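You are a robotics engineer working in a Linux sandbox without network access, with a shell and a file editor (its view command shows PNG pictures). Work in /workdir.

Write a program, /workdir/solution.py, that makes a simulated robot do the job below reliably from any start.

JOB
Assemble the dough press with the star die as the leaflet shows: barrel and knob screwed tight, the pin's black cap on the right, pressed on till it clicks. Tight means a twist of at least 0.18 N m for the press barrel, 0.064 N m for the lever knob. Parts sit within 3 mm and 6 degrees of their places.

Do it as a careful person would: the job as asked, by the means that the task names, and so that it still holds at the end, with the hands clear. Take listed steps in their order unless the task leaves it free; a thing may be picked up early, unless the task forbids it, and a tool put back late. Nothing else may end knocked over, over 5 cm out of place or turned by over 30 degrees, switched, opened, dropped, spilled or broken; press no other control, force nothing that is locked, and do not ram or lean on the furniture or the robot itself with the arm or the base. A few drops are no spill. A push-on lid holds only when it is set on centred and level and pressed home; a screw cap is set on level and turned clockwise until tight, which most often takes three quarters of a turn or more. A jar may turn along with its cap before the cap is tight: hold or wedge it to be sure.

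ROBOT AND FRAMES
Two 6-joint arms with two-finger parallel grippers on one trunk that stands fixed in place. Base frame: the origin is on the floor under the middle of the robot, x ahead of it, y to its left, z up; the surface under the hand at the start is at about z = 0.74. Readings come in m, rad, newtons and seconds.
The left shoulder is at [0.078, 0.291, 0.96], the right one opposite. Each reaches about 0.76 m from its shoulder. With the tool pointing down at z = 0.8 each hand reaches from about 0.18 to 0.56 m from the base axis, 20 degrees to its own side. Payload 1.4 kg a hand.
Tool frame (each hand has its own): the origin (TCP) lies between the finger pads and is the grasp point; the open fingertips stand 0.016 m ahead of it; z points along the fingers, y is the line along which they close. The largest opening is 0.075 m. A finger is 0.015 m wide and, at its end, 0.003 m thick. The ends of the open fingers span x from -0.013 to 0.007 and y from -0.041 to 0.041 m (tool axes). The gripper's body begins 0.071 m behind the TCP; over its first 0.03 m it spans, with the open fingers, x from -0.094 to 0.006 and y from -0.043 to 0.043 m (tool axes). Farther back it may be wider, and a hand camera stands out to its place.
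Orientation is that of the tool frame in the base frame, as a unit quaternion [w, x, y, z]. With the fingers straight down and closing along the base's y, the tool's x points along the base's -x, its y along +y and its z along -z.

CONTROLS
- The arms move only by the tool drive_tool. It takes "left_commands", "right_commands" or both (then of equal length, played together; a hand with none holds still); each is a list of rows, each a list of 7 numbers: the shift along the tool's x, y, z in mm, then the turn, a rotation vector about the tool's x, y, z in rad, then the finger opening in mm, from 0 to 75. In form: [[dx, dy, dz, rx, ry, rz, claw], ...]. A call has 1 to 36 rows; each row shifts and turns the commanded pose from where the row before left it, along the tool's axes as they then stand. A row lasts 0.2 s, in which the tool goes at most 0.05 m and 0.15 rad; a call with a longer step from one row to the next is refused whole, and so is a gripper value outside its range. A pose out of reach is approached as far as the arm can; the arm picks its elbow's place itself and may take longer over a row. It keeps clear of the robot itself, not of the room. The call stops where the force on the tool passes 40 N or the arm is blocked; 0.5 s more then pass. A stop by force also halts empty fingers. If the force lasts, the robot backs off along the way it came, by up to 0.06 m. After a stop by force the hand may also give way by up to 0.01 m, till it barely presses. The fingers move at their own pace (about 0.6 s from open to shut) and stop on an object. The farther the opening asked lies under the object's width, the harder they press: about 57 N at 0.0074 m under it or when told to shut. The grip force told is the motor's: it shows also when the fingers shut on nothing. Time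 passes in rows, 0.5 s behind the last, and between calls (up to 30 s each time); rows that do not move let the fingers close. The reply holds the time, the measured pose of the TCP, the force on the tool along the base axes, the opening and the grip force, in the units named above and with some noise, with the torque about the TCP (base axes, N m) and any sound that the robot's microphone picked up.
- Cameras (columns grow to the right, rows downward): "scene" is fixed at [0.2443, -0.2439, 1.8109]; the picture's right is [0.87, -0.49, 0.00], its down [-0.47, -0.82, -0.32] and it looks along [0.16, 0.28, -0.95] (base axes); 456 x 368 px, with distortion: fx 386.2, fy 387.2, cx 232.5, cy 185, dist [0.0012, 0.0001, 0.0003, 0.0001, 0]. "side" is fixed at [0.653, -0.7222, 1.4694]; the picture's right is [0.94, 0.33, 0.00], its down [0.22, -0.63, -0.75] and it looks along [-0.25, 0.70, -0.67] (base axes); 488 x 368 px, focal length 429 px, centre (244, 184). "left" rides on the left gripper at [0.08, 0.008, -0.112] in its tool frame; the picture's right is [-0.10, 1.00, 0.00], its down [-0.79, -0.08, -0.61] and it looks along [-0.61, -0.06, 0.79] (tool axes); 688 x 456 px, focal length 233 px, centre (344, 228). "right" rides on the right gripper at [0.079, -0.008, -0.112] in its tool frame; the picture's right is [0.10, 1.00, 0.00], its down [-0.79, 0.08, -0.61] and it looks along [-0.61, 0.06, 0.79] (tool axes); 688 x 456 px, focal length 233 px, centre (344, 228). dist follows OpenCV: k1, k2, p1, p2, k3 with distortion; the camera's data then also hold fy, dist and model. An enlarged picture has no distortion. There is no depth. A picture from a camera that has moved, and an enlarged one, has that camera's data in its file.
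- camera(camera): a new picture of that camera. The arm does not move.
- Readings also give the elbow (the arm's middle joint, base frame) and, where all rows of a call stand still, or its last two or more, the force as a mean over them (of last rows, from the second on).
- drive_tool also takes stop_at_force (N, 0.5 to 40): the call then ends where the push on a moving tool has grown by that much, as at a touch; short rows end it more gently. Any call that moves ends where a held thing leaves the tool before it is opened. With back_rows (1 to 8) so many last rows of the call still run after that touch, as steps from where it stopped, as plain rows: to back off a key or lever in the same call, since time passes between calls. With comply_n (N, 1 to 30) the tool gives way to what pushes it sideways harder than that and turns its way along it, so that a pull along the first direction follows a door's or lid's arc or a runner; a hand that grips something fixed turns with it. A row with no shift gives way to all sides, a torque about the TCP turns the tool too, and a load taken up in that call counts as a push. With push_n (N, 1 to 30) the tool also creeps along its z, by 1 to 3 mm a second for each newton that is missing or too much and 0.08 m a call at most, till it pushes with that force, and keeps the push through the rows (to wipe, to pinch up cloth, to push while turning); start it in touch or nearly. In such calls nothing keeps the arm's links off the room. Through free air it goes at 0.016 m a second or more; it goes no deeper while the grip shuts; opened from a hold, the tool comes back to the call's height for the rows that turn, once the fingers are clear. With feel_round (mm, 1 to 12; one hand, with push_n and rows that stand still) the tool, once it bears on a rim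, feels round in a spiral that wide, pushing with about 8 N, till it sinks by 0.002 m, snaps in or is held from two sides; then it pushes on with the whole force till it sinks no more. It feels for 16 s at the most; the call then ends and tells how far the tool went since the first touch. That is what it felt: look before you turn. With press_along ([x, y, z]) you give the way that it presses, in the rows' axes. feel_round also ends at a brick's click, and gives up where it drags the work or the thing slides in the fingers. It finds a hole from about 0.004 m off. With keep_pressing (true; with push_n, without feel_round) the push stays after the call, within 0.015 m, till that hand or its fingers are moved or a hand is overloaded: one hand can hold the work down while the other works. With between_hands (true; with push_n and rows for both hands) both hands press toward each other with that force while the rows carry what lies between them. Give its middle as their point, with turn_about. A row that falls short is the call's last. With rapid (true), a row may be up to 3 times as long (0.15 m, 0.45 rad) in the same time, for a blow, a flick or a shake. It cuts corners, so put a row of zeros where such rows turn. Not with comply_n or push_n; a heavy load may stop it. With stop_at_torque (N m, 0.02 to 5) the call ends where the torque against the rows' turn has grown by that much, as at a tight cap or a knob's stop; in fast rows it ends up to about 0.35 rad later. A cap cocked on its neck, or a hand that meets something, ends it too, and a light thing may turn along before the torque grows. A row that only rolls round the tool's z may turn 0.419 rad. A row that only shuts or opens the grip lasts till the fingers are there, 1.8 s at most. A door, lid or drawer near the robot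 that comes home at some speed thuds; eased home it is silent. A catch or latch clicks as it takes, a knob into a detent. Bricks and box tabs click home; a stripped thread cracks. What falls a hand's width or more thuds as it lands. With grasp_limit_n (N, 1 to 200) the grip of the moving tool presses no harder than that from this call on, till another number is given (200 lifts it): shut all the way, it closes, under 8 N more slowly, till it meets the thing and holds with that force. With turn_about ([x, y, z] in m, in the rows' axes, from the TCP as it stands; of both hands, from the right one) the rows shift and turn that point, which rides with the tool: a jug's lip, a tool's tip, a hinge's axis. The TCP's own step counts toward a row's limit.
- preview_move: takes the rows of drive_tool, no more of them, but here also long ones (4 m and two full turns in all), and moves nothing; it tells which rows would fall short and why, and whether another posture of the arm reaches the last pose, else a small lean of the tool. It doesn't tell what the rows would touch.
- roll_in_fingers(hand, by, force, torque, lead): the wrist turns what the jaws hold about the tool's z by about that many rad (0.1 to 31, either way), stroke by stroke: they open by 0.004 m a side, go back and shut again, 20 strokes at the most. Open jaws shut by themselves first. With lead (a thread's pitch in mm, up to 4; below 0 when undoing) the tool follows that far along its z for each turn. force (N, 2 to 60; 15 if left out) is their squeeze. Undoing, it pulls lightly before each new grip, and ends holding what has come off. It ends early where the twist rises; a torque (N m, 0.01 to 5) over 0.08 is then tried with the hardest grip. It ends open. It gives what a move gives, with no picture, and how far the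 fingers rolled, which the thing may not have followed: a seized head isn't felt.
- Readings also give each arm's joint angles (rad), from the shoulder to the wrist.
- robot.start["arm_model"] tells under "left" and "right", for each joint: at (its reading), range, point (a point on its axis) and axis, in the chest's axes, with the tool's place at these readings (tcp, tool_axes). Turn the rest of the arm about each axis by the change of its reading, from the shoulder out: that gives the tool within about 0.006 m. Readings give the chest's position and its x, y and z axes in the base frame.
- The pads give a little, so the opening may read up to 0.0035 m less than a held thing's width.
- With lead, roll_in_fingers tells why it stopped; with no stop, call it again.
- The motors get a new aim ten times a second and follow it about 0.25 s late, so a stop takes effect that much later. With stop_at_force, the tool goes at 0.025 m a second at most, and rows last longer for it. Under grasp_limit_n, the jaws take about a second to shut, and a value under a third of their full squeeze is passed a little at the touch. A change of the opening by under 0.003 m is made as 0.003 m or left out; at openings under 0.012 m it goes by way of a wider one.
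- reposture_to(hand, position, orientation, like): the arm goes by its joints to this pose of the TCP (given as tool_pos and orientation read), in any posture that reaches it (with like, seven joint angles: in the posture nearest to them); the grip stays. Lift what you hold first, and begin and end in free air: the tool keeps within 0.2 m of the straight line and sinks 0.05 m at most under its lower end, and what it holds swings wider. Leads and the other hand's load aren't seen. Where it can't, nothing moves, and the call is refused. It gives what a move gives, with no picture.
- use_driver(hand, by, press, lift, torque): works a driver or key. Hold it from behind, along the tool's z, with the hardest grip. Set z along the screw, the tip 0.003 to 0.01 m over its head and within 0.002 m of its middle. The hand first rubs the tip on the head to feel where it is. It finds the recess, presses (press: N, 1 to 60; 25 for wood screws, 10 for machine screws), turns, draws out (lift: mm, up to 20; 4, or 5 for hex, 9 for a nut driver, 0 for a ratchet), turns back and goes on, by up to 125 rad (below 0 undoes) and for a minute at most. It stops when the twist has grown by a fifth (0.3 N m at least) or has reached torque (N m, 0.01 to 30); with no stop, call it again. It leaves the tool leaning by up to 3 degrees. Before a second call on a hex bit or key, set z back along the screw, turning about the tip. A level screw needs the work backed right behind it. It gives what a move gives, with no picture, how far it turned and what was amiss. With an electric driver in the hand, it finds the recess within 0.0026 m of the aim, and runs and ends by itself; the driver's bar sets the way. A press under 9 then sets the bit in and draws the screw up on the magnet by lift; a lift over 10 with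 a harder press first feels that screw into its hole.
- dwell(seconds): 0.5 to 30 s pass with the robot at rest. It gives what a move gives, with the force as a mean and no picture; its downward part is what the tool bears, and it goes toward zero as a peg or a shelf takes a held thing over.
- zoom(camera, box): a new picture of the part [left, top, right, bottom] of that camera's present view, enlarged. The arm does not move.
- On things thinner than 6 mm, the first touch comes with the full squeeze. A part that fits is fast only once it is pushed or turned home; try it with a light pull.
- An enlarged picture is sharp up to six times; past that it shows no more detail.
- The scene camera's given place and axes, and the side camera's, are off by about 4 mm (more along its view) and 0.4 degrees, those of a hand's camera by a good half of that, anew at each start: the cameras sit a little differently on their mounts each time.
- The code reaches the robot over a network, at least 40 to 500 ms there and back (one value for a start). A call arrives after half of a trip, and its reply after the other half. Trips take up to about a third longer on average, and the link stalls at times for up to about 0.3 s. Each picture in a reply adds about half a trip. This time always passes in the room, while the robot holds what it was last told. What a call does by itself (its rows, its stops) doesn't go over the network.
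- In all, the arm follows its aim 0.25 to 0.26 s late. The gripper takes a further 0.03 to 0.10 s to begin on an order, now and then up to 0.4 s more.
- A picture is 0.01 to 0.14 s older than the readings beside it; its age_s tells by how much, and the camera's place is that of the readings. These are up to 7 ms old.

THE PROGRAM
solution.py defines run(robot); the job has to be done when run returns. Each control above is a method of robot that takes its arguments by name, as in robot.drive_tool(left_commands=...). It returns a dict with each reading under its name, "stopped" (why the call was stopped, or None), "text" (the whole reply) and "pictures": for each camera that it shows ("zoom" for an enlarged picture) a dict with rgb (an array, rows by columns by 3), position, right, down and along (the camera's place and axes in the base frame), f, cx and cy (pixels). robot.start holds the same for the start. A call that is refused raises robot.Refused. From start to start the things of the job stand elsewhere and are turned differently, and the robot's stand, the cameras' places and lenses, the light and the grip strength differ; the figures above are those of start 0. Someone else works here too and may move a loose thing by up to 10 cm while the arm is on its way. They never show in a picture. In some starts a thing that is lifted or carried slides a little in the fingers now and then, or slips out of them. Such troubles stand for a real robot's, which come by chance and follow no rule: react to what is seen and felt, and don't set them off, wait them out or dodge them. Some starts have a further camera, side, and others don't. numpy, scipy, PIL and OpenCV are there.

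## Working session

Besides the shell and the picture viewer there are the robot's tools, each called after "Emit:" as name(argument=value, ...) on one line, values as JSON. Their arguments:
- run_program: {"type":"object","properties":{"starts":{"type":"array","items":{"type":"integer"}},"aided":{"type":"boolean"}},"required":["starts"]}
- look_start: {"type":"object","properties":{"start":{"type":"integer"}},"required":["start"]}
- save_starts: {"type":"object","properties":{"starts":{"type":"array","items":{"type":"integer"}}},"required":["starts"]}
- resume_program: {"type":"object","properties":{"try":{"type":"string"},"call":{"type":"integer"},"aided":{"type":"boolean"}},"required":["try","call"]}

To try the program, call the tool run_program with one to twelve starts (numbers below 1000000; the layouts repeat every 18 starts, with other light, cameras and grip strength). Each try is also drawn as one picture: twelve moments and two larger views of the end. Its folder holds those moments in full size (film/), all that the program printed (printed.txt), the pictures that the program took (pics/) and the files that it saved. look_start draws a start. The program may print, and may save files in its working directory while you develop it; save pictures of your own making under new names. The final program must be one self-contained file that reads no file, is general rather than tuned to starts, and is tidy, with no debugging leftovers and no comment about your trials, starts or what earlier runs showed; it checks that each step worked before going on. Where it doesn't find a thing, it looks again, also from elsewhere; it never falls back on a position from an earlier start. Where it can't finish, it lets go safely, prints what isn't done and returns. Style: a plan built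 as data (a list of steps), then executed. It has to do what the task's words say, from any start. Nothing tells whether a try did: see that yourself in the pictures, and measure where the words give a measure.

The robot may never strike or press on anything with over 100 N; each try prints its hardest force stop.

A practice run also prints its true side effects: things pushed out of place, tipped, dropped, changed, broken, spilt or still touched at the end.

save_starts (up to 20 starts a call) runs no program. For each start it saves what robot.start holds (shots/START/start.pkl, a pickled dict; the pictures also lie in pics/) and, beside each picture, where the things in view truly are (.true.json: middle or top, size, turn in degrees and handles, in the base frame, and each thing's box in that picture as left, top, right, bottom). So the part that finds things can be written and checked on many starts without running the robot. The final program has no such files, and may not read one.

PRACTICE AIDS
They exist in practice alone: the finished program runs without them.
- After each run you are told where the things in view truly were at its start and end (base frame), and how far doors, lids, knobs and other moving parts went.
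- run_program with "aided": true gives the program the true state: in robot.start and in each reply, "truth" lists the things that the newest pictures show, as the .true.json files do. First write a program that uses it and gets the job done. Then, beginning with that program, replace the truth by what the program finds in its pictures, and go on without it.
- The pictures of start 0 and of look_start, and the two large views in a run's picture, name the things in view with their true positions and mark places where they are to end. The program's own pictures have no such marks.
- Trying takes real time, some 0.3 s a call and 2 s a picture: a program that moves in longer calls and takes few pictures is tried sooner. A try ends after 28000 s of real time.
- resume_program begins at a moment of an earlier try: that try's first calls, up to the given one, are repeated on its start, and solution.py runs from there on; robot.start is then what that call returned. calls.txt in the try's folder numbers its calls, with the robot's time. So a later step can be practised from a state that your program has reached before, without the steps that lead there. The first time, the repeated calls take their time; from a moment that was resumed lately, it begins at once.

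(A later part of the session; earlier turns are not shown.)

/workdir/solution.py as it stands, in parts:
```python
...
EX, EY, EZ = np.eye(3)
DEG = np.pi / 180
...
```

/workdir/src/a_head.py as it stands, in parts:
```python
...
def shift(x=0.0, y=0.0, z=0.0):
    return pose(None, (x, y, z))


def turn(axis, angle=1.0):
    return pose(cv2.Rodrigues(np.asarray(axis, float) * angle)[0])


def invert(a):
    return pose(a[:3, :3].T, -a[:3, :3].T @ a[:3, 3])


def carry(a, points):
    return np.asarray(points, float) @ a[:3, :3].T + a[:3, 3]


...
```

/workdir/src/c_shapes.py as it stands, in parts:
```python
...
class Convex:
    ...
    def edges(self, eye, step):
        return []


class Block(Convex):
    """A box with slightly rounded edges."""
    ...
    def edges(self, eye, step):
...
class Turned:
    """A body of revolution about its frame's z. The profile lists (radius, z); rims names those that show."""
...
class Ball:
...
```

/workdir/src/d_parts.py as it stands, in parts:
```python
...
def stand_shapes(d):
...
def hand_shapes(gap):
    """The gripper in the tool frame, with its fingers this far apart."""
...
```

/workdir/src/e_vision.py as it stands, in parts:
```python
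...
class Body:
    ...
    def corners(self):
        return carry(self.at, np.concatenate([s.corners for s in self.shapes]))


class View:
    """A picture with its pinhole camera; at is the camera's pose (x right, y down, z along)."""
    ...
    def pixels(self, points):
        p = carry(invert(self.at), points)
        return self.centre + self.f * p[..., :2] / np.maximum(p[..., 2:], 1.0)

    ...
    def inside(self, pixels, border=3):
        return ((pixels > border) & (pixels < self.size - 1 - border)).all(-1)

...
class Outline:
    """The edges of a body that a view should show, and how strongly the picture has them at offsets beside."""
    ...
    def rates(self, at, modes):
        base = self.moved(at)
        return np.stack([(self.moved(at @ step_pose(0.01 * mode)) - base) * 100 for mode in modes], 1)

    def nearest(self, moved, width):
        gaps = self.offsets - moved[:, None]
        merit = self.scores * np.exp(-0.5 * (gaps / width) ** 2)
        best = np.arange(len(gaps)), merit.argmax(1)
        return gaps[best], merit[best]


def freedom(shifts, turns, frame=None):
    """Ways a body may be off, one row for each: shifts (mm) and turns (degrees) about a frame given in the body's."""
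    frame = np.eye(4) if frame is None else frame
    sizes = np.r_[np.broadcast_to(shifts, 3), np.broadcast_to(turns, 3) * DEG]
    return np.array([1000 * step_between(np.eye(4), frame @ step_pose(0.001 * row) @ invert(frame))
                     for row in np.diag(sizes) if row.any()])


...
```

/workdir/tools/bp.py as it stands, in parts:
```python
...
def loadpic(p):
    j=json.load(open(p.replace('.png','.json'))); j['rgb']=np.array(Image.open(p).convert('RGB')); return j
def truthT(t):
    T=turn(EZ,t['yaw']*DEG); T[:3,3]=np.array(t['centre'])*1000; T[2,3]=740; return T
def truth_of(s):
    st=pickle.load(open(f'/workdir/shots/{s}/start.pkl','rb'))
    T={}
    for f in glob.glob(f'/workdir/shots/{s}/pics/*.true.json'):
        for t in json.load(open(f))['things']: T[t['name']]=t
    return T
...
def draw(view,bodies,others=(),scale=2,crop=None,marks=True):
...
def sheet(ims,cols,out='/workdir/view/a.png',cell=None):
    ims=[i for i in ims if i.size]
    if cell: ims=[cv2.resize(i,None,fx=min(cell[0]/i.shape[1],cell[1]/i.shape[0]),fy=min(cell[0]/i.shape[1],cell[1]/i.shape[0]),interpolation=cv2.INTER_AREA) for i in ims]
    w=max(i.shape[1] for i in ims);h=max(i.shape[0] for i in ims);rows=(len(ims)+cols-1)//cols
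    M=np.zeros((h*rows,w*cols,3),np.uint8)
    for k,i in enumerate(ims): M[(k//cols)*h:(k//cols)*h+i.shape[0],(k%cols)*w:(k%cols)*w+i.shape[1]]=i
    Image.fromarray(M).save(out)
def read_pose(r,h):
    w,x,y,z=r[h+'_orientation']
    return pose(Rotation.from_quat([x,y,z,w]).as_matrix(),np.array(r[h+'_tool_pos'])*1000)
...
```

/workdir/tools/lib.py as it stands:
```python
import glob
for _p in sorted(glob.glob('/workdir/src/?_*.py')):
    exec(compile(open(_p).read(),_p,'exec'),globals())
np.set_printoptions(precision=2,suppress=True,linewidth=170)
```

View /workdir/view/a.png

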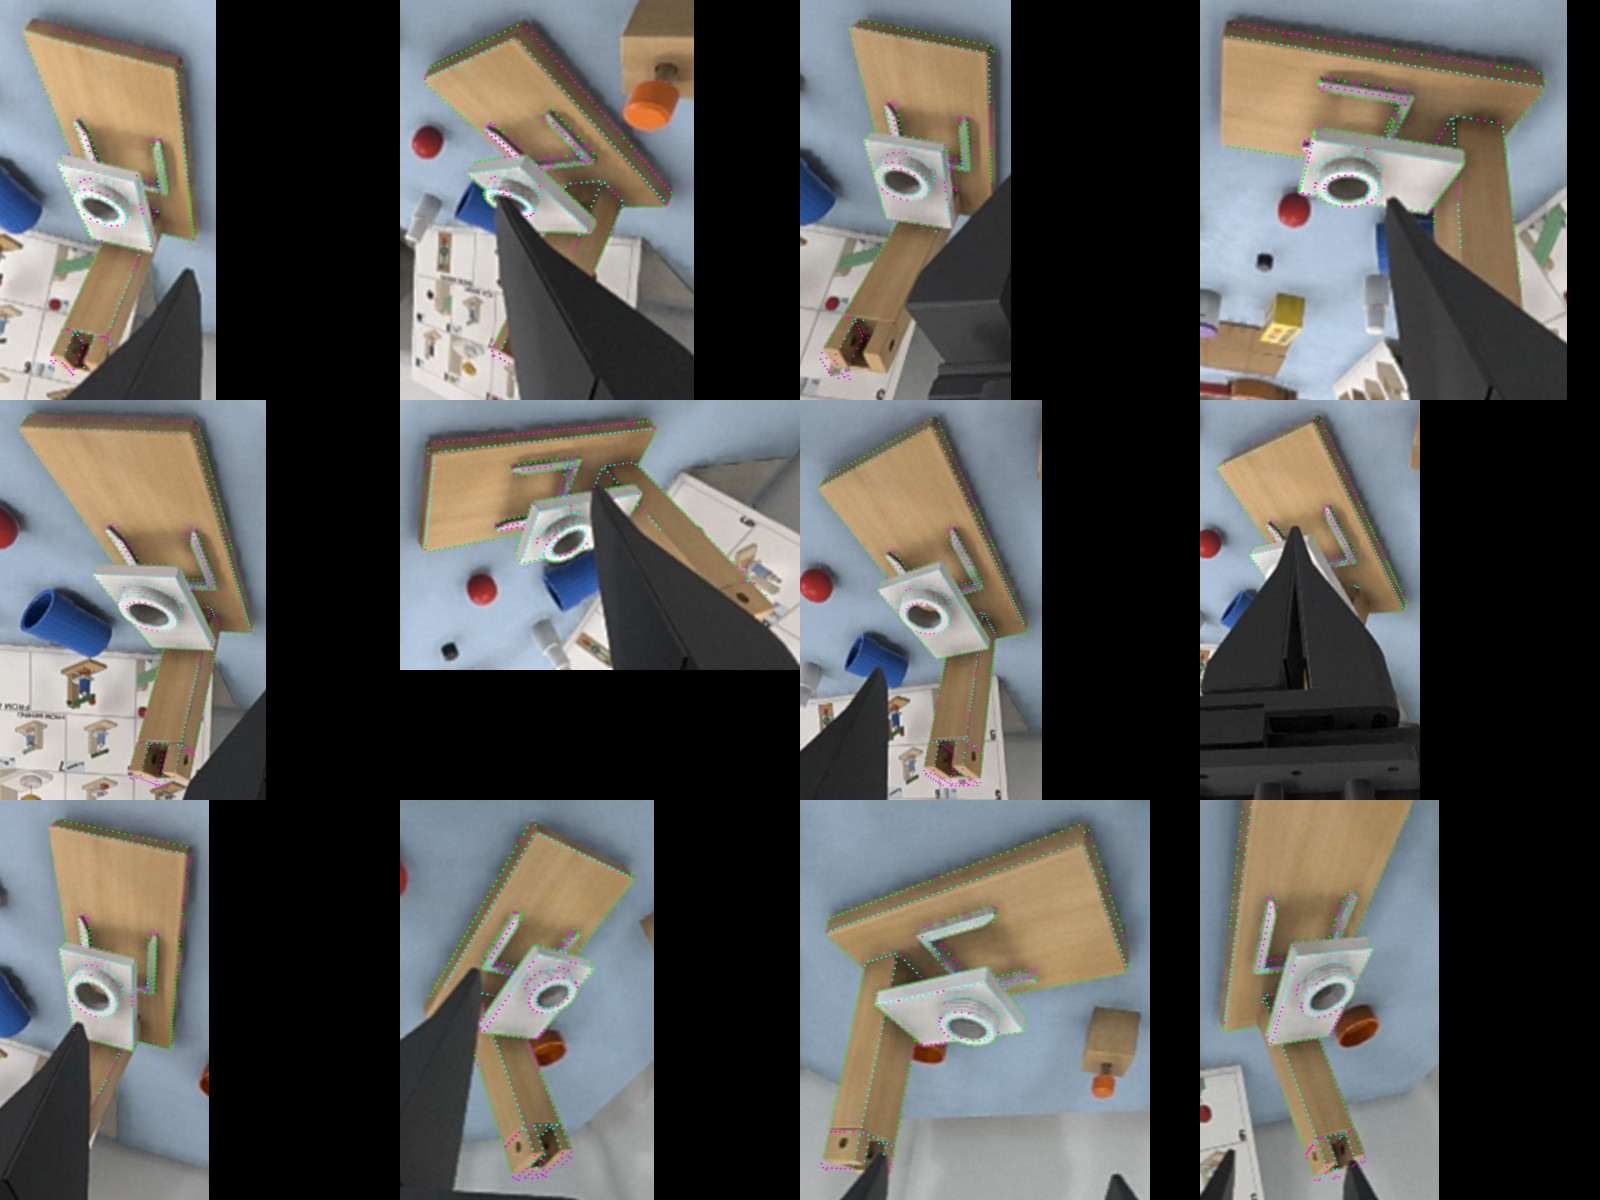

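```bash
cd /workdir && cat >> tools/bp.py <<'EOF'
def raw_points(shapes,eye,step):
    return np.concatenate([e[0] for s in shapes for e in s.edges(eye,step)])
def fit_dims(make,dims,free,items,rounds=((10,5),(8,3),(6,2),(5,1.5),(4,1.2),(4,1)),prior=3.0):
    """items: dicts with view, at, modes, others"""
    d=dict(dims)
    for reach,width in rounds:
        H=np.eye(len(free))/prior**2; b=np.array([(dims[k]-d[k])/prior**2 for k in free]); sup=[]
        for it in items:
            v=it['view']; sh=make(d)
            f=Fit([v],Body(sh,it['at']),it['modes'],it['others'],search=False); it['at']=f.at; sup.append(f.support)
            body=Body(sh,f.at); o=Outline(v,body,it['others'],reach)
            if len(o.points)<10: continue
            eye=carry(invert(f.at),v.eye); step=max(4*np.linalg.norm(body.corners().mean(0)-v.eye)/v.f[0],0.8)
            P0=raw_points(sh,eye,step)
            from scipy.spatial import cKDTree
            idx=cKDTree(P0).query(o.points)[1]
            J=[]
            for k in free:
                for eps in (1e-4,-1e-4):
                    P1=raw_points(make({**d,k:d[k]+eps}),eye,step)
                    if P1.shape==P0.shape and np.abs(P1-P0).max()<0.01: break
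                else: P1=P0
                J.append(((v.pixels(carry(f.at,P1[idx]))-o.pixels)*o.normals).sum(1)/eps)
            J=np.array(J).T; R=o.rates(f.at,it['modes']); g,m=o.nearest(np.zeros(len(idx)),width); w=m*o.worth/(width*1.5)**2
            Hrr=np.linalg.inv(R.T@(R*w[:,None])+np.eye(R.shape[1])*0.1); Hjr=J.T@(R*w[:,None])
            H+=J.T@(J*w[:,None])-Hjr@Hrr@Hjr.T; b+=J.T@(w*g)-Hjr@Hrr@(R.T@(w*g))
        x=np.linalg.solve(H,b)
        for k,dx in zip(free,x): d[k]+=dx*1.3
        print(round(np.mean(sup),3),{k:round(float(d[k]),2) for k in free})
    print('sd',dict(zip(free,np.sqrt(np.diag(np.linalg.inv(H))).round(2).tolist())))
    return d
EOF
cat > tools/t5.py <<'EOF'
from bp import *
D=dict(DIMS); D.update(b0=2,bh=18,hz0=59,hz1=71,nz=83,rz=26,ps=164)
items=[]
for run in ['005_start0','005_start11','005_start5']:
    d=pickle.load(open(f'/workdir/runs/{run}/data.pkl','rb'))
    S=truthT({t['name']:t for t in d['start']['truth']}['press stand'])
    for e in d['D']:
        v=View(e['pic']); T=read_pose(e['r'],e['h'])
        hand=Body(hand_shapes(e['r'][e['h']+'_finger_gap']*1000),T)
        m=freedom(5,3,invert(S)@T)
        items.append(dict(view=v,at=Fit([v],Body(stand_shapes(D),S),m,[hand]).at,modes=m,others=[hand]))
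Z=[]
for s in (0,1,6):
    S=truthT(truth_of(s)['press stand'])
    v=View(loadpic(f'/workdir/runs/003_start{s}/pics/001_zoom.png')); m=freedom(5,0.4)
    at=Fit([v],Body(stand_shapes(D),S),m).at
    for i in (1,2,3):
        Z.append(dict(view=View(loadpic(f'/workdir/runs/003_start{s}/pics/00{i}_zoom.png'),v.table),at=at,modes=m if i==1 else freedom(1,0.05),others=[]))
d=fit_dims(stand_shapes,D,[k for k in D if k not in('bl','br')],items+Z,rounds=((10,5),(10,4),(8,3),(8,3),(6,2),(6,2),(5,1.5),(4,1.2),(4,1),(4,1)))
pickle.dump(d,open('dims.pkl','wb'))
sheet([draw(z['view'],[Body(stand_shapes(d),z['at'])],[],1.6) for z in Z[1:3]+Z[4:6]+Z[6:8]],2)
EOF
cd tools && time python3 t5.py | tail -4
```

```text
0.774 {'bw': 55.08, 'b0': 3.53, 'bh': 19.55, 'pw': 20.12, 'p0': 61.03, 'p1': 96.87, 'ps': 168.83, 'sw': 8.48, 's1': 89.41, 'hw': 31.12, 'h0': -38.71, 'hz0': 61.12, 'hz1': 72.16, 'ni': 14.7, 'no': 21.83, 'nz': 83.68, 'ny': -7.75, 'ri': 31.14, 'ro': 34.38, 'r0': -38.31, 'r1': 21.5, 'r2': 25.35, 'rz': 29.26}
0.775 {'bw': 55.07, 'b0': 3.56, 'bh': 19.48, 'pw': 20.1, 'p0': 60.99, 'p1': 96.81, 'ps': 168.91, 'sw': 8.47, 's1': 89.34, 'hw': 31.12, 'h0': -38.73, 'hz0': 61.15, 'hz1': 72.17, 'ni': 14.69, 'no': 21.84, 'nz': 83.7, 'ny': -7.75, 'ri': 31.41, 'ro': 34.2, 'r0': -38.43, 'r1': 21.51, 'r2': 25.18, 'rz': 29.58}
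0.777 {'bw': 55.08, 'b0': 3.61, 'bh': 19.44, 'pw': 20.09, 'p0': 60.93, 'p1': 96.74, 'ps': 169.0, 'sw': 8.47, 's1': 89.26, 'hw': 31.1, 'h0': -38.75, 'hz0': 61.16, 'hz1': 72.19, 'ni': 14.69, 'no': 21.84, 'nz': 83.7, 'ny': -7.77, 'ri': 31.75, 'ro': 33.97, 'r0': -38.54, 'r1': 21.51, 'r2': 24.94, 'rz': 29.95}
sd {'bw': 0.08, 'b0': 0.23, 'bh': 0.2, 'pw': 0.06, 'p0': 0.16, 'p1': 0.18, 'ps': 0.18, 'sw': 0.13, 's1': 0.28, 'hw': 0.06, 'h0': 0.15, 'hz0': 0.18, 'hz1': 0.17, 'ni': 0.09, 'no': 0.07, 'nz': 0.17, 'ny': 0.15, 'ri': 0.12, 'ro': 0.1, 'r0': 0.28, 'r1': 0.19, 'r2': 0.18, 'rz': 0.21}
real	1m20.571s
user	1m24.489s
sys	0m0.512s
```

View /workdir/view/a.png

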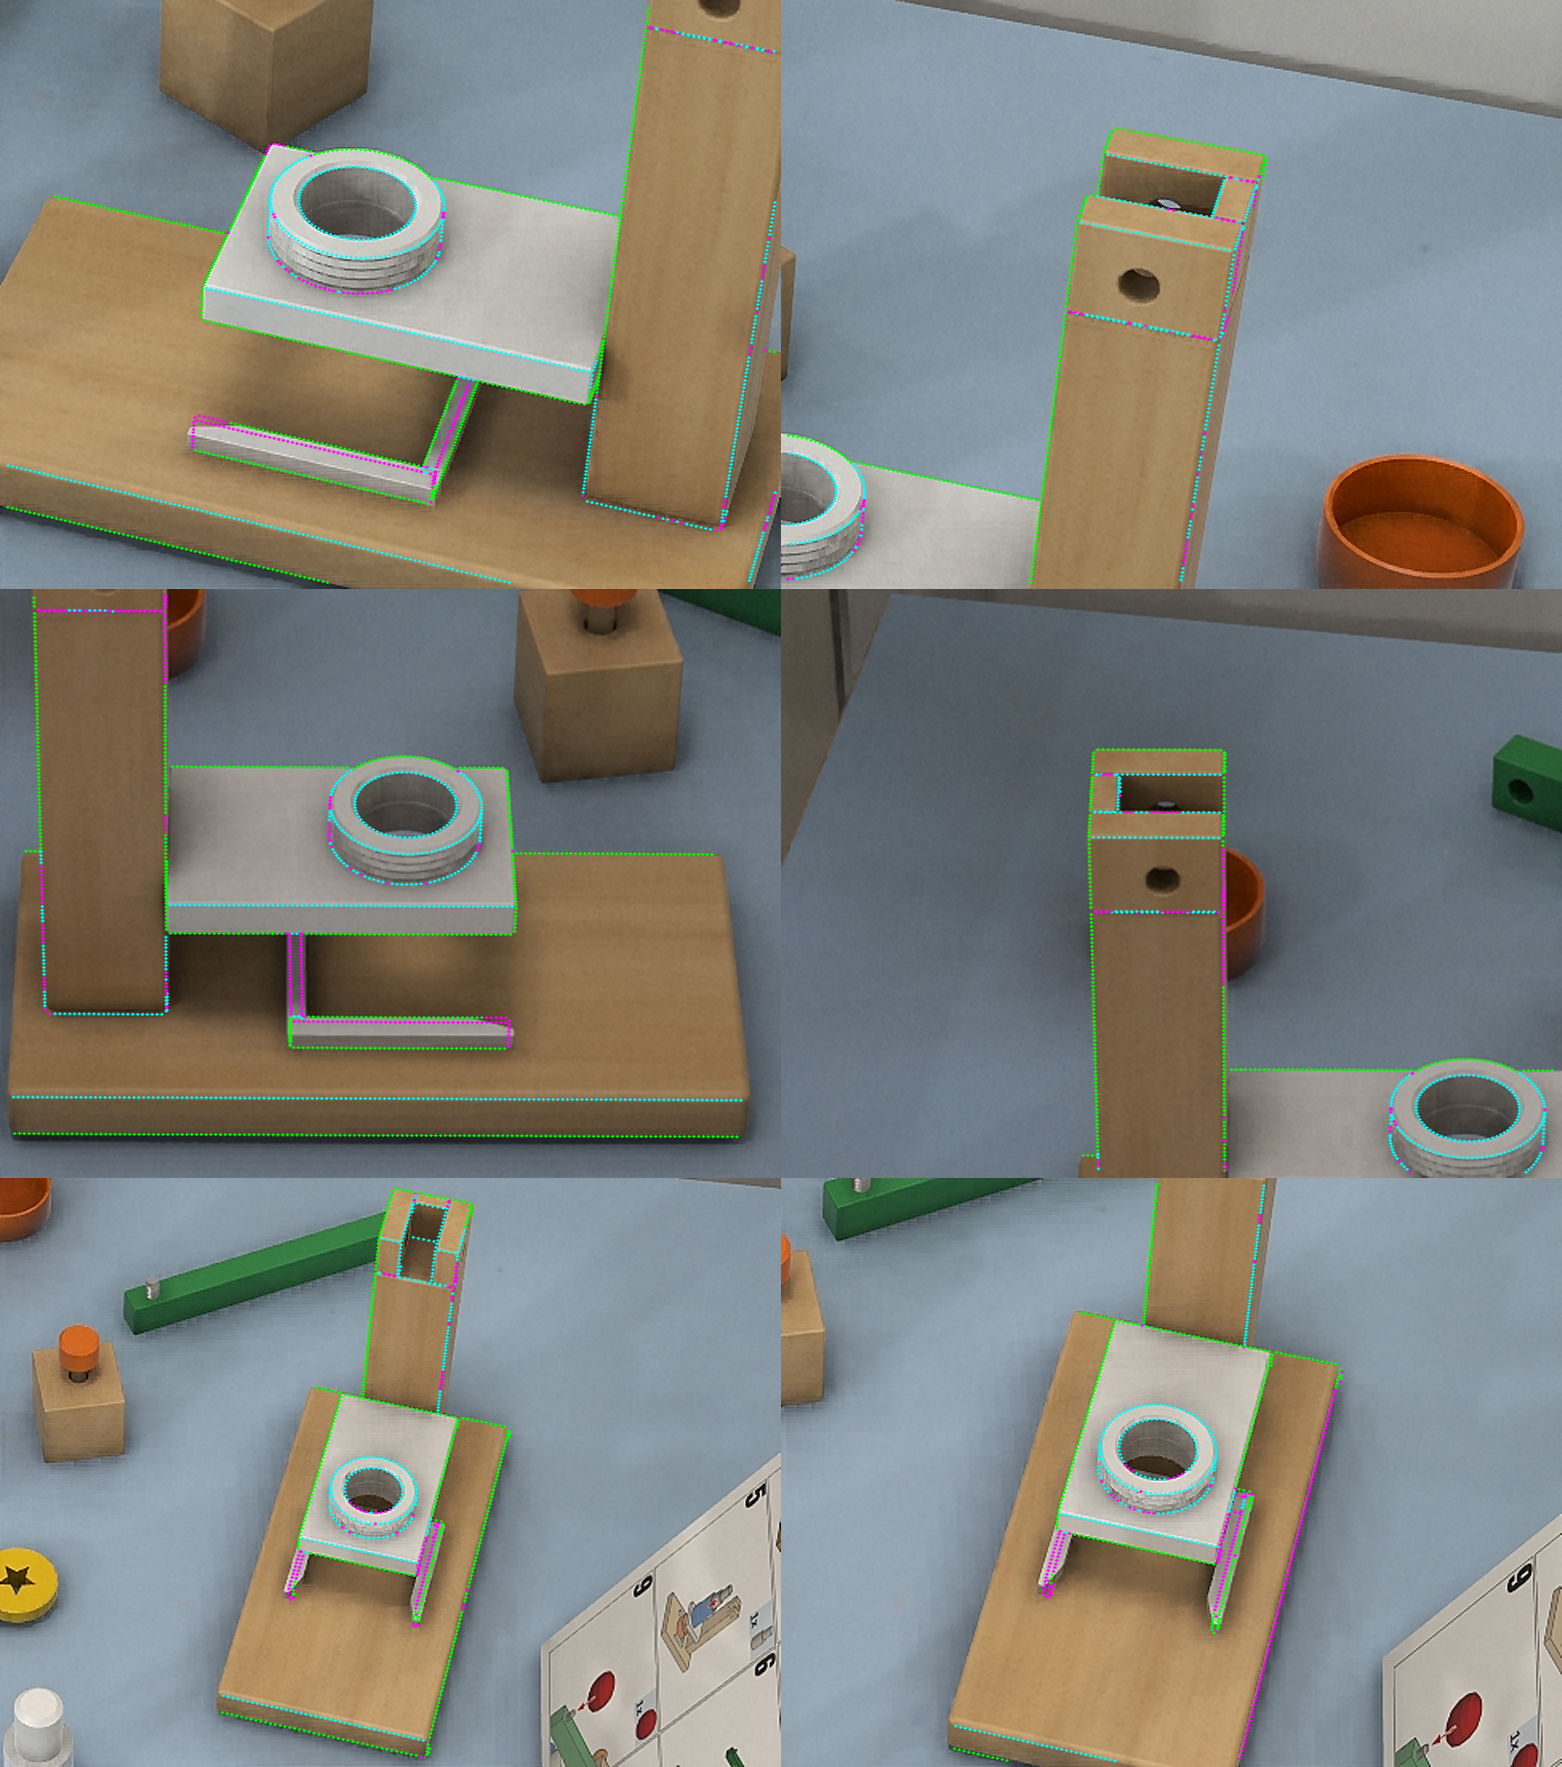

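```bash
cd /workdir && cat > tools/t6.py <<'EOF'
from bp import *
SD=pickle.load(open('dims.pkl','rb')); SD.update(b0=3,bh=19,ri=28,ro=34,rz=25,r1=20,r2=26)
M={
'catch dish':(lambda d:[Turned('rust',[(0,0),(d['r0'],0),(d['r'],d['h']),(d['ri'],d['h']),(d['ri'],2.5),(0,2.5)],rims=(1,2,3))],dict(r0=26.5,r=27,h=22,ri=24.5)),
'star die':(lambda d:[Turned('yellow',[(0,0),(14,0),(14,d['z']),(d['r'],d['z']),(d['r'],d['h']),(0,d['h'])],rims=(3,4))],dict(z=6,r=21.5,h=14.5)),
'press piston':(lambda d:[Turned('white',[(0,0),(d['r']-1.5,0),(d['r'],d['c']),(d['r'],d['z']),(d['s'],d['z']),(d['s'],d['h1']),(d['t'],d['h']),(0,d['h'])],rims=(1,3,4,5,6))],dict(r=17.5,c=2.5,z=44,s=12.5,h1=72,t=10,h=75)),
'press barrel':(lambda d:[Turned('blue',[(d['ci'],0),(d['c'],0),(d['c'],d['z']),(d['r'],d['z2']),(d['r'],d['h']),(d['ri'],d['h']),(d['ri'],20),(d['ci'],20)],rims=(0,1,2,4,5))],dict(ci=23,c=27,z=21,z2=25,r=24,h=70,ri=18)),
'press lever':(lambda d:[Block('green',(-d['w'],d['w']),(-d['l'],d['l']),(0,d['h']),0.7),Turned('steel',[(0,d['h']),(d['r'],d['h']),(d['r'],d['t']),(0,d['t'])],shift(y=d['y']),rims=(1,2))],dict(w=8,l=84,h=20,r=4,t=32,y=-74)),
'pivot pin':(lambda d:[Turned('orange',[(0,d['z']),(d['r'],d['z']),(d['r'],d['h1']),(d['t'],d['h']),(0,d['h'])],rims=(1,2,3)),Turned('steel',[(0,45),(d['s'],45),(d['s'],d['z']),(0,d['z'])],rims=())],dict(z=58,r=11,h1=73,t=9,h=75,s=4)),
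'pin cap':(lambda d:[Turned('black',[(0,0),(d['r'],0),(d['r'],d['h1']),(d['t'],d['h']),(0,d['h'])],rims=(1,3))],dict(r=11,h1=16,t=9,h=18)),
'lever knob':(lambda d:[Ball('red',(0,0,d['z']),d['r'])],dict(z=17,r=17)),
'pin block':(lambda d:[Block('wood',(-d['w'],d['w']),(-d['w'],d['w']),(0,d['h']),1)],dict(w=22,h=45))}
views=[]
for run in ['005_start0','005_start11','005_start5']:
    d=pickle.load(open(f'/workdir/runs/{run}/data.pkl','rb'))
    TT={t['name']:t for e in d['D'] for t in e['r']['truth']}; S=truthT(TT['press stand'])
    for e in d['D']:
        v=View(e['pic']); T=read_pose(e['r'],e['h'])
        hand=Body(hand_shapes(e['r'][e['h']+'_finger_gap']*1000),T)
        f=Fit([v],Body(stand_shapes(SD),S),freedom(5,3,invert(S)@T),[hand]); C=S@invert(f.at)
        v.at=C@v.at; hand.at=C@T; views.append((v,TT,[hand,Body(stand_shapes(SD),S)],False))
for s in (0,1,6):
    TT=truth_of(s); S=truthT(TT['press stand'])
    v=View(loadpic(f'/workdir/runs/003_start{s}/pics/001_zoom.png'))
    C=S@invert(Fit([v],Body(stand_shapes(SD),S),freedom(5,0.4)).at)
    for p in sorted(glob.glob(f'/workdir/runs/003_start{s}/pics/*_zoom.png'))[1:]:
        w=View(loadpic(p),v.table); w.at=C@w.at; views.append((w,TT,[Body(stand_shapes(SD),S)],True))
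ims=[]
for name,(make,D) in M.items():
    items=[]
    for v,TT,others,zoom in views:
        if name not in TT: continue
        t=TT[name]; at=truthT(t); m=freedom((3,3,0),(0,0,2 if name in('press lever','pin block') else 0))
        if name=='press barrel':
            if t['tilt']<45: continue
            c=np.array(t['centre'])*1000; best=None
            px=v.pixels(c)
            if not v.inside(px,40): continue
            for a in range(0,360,30):
                g=shift(*c)@turn(EZ,a*DEG)@turn(EX,93*DEG)@shift(z=-35)
                f=Fit([v],Body(make(D),g),freedom((2,1,2),(1,10,0),shift(z=35)),others)
                if best is None or f.support>best.support: best=f
            f=best; m=f.modes
            ax=f.at[:3,2]
            if zoom: print(t['yaw'],np.arctan2(ax[1],ax[0])/DEG,ax,carry(f.at,[0,0,35])-c,f.support)
        else:
            if not v.inside(v.pixels(carry(at,[0,0,20])),20): continue
            if name=='pivot pin': others=others+[Body(M['pin block'][0](M['pin block'][1]),truthT(TT.get('pin block',t)))]
            f=Fit([v],Body(make(D),at),m,others)
        if f.support>0.45 and f.count>25: items.append(dict(view=v,at=f.at,modes=m,others=others,zoom=zoom))
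    print('==',name,len(items))
    import io,contextlib
    buf=io.StringIO()
    with contextlib.redirect_stdout(buf): d=fit_dims(make,D,list(D),items,rounds=((8,3),(8,3),(6,2),(5,1.5),(4,1.2),(4,1)))
    print('\n'.join(buf.getvalue().split('\n')[-3:-1]))
    z=sorted([i for i in items if i['zoom']],key=lambda i:-len(Outline(i['view'],Body(make(d),i['at']),i['others'],4).points))
    for i in z[:2 if name in('press barrel','press lever','press piston') else 1]: ims.append(draw(i['view'],[Body(make(d),i['at'])],i['others'],4,4))
sheet(ims,4,cell=(380,380))
EOF
cd tools && time python3 t6.py
```

```text
== catch dish 31
0.703 {'r0': 26.39, 'r': 26.85, 'h': 20.37, 'ri': 26.86}
sd {'r0': 0.41, 'r': 0.08, 'h': 0.43, 'ri': 0.08}
== star die 26
0.887 {'z': 5.09, 'r': 21.33, 'h': 13.23}
sd {'z': 1.02, 'r': 0.07, 'h': 1.0}
== press piston 30
0.795 {'r': 17.33, 'c': 2.69, 'z': 42.46, 's': 12.01, 'h1': 72.54, 't': 12.0, 'h': 72.56}
sd {'r': 0.05, 'c': 3.0, 'z': 0.36, 's': 0.05, 'h1': 0.33, 't': 0.07, 'h': 0.33}
24.0 24.298204667998892 [ 0.91  0.41 -0.04] [ 0.3   2.33 -0.57] 0.5750501049287677
-134.0 -134.4575742181136 [-0.7  -0.71 -0.05] [ 0.93  1.6  -0.73] 0.6171527147195837
-179.0 -179.2824465124952 [-1.   -0.01 -0.04] [-1.11  1.19  0.22] 0.7695249871889804
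== press barrel 42
0.743 {'ci': 26.48, 'c': 26.5, 'z': 22.21, 'z2': 25.15, 'r': 24.05, 'h': 69.84, 'ri': 23.96}
sd {'ci': 0.14, 'c': 0.1, 'z': 0.29, 'z2': 1.12, 'r': 0.1, 'h': 0.14, 'ri': 0.21}
== press lever 35
0.818 {'w': 7.96, 'l': 83.43, 'h': 21.33, 'r': 3.39, 't': 32.45, 'y': -69.67}
sd {'w': 0.04, 'l': 0.11, 'h': 0.11, 'r': 0.09, 't': 0.24, 'y': 0.17}
== pivot pin 54
0.875 {'z': 58.96, 'r': 10.89, 'h1': 72.08, 't': 11.02, 'h': 72.02, 's': 3.92}
sd {'z': 0.69, 'r': 0.06, 'h1': 0.66, 't': 0.08, 'h': 0.66, 's': 0.74}
== pin cap 4
0.854 {'r': 10.81, 'h1': 16.0, 't': 9.35, 'h': 17.58}
sd {'r': 0.1, 'h1': 3.0, 't': 0.16, 'h': 0.37}
== lever knob 3
0.834 {'z': 16.98, 'r': 17.17}
sd {'z': 2.76, 'r': 0.11}
== pin block 56
0.854 {'w': 22.0, 'h': 44.64}
sd {'w': 0.03, 'h': 0.12}
real	0m34.456s
user	0m40.097s
sys	0m0.933s
```

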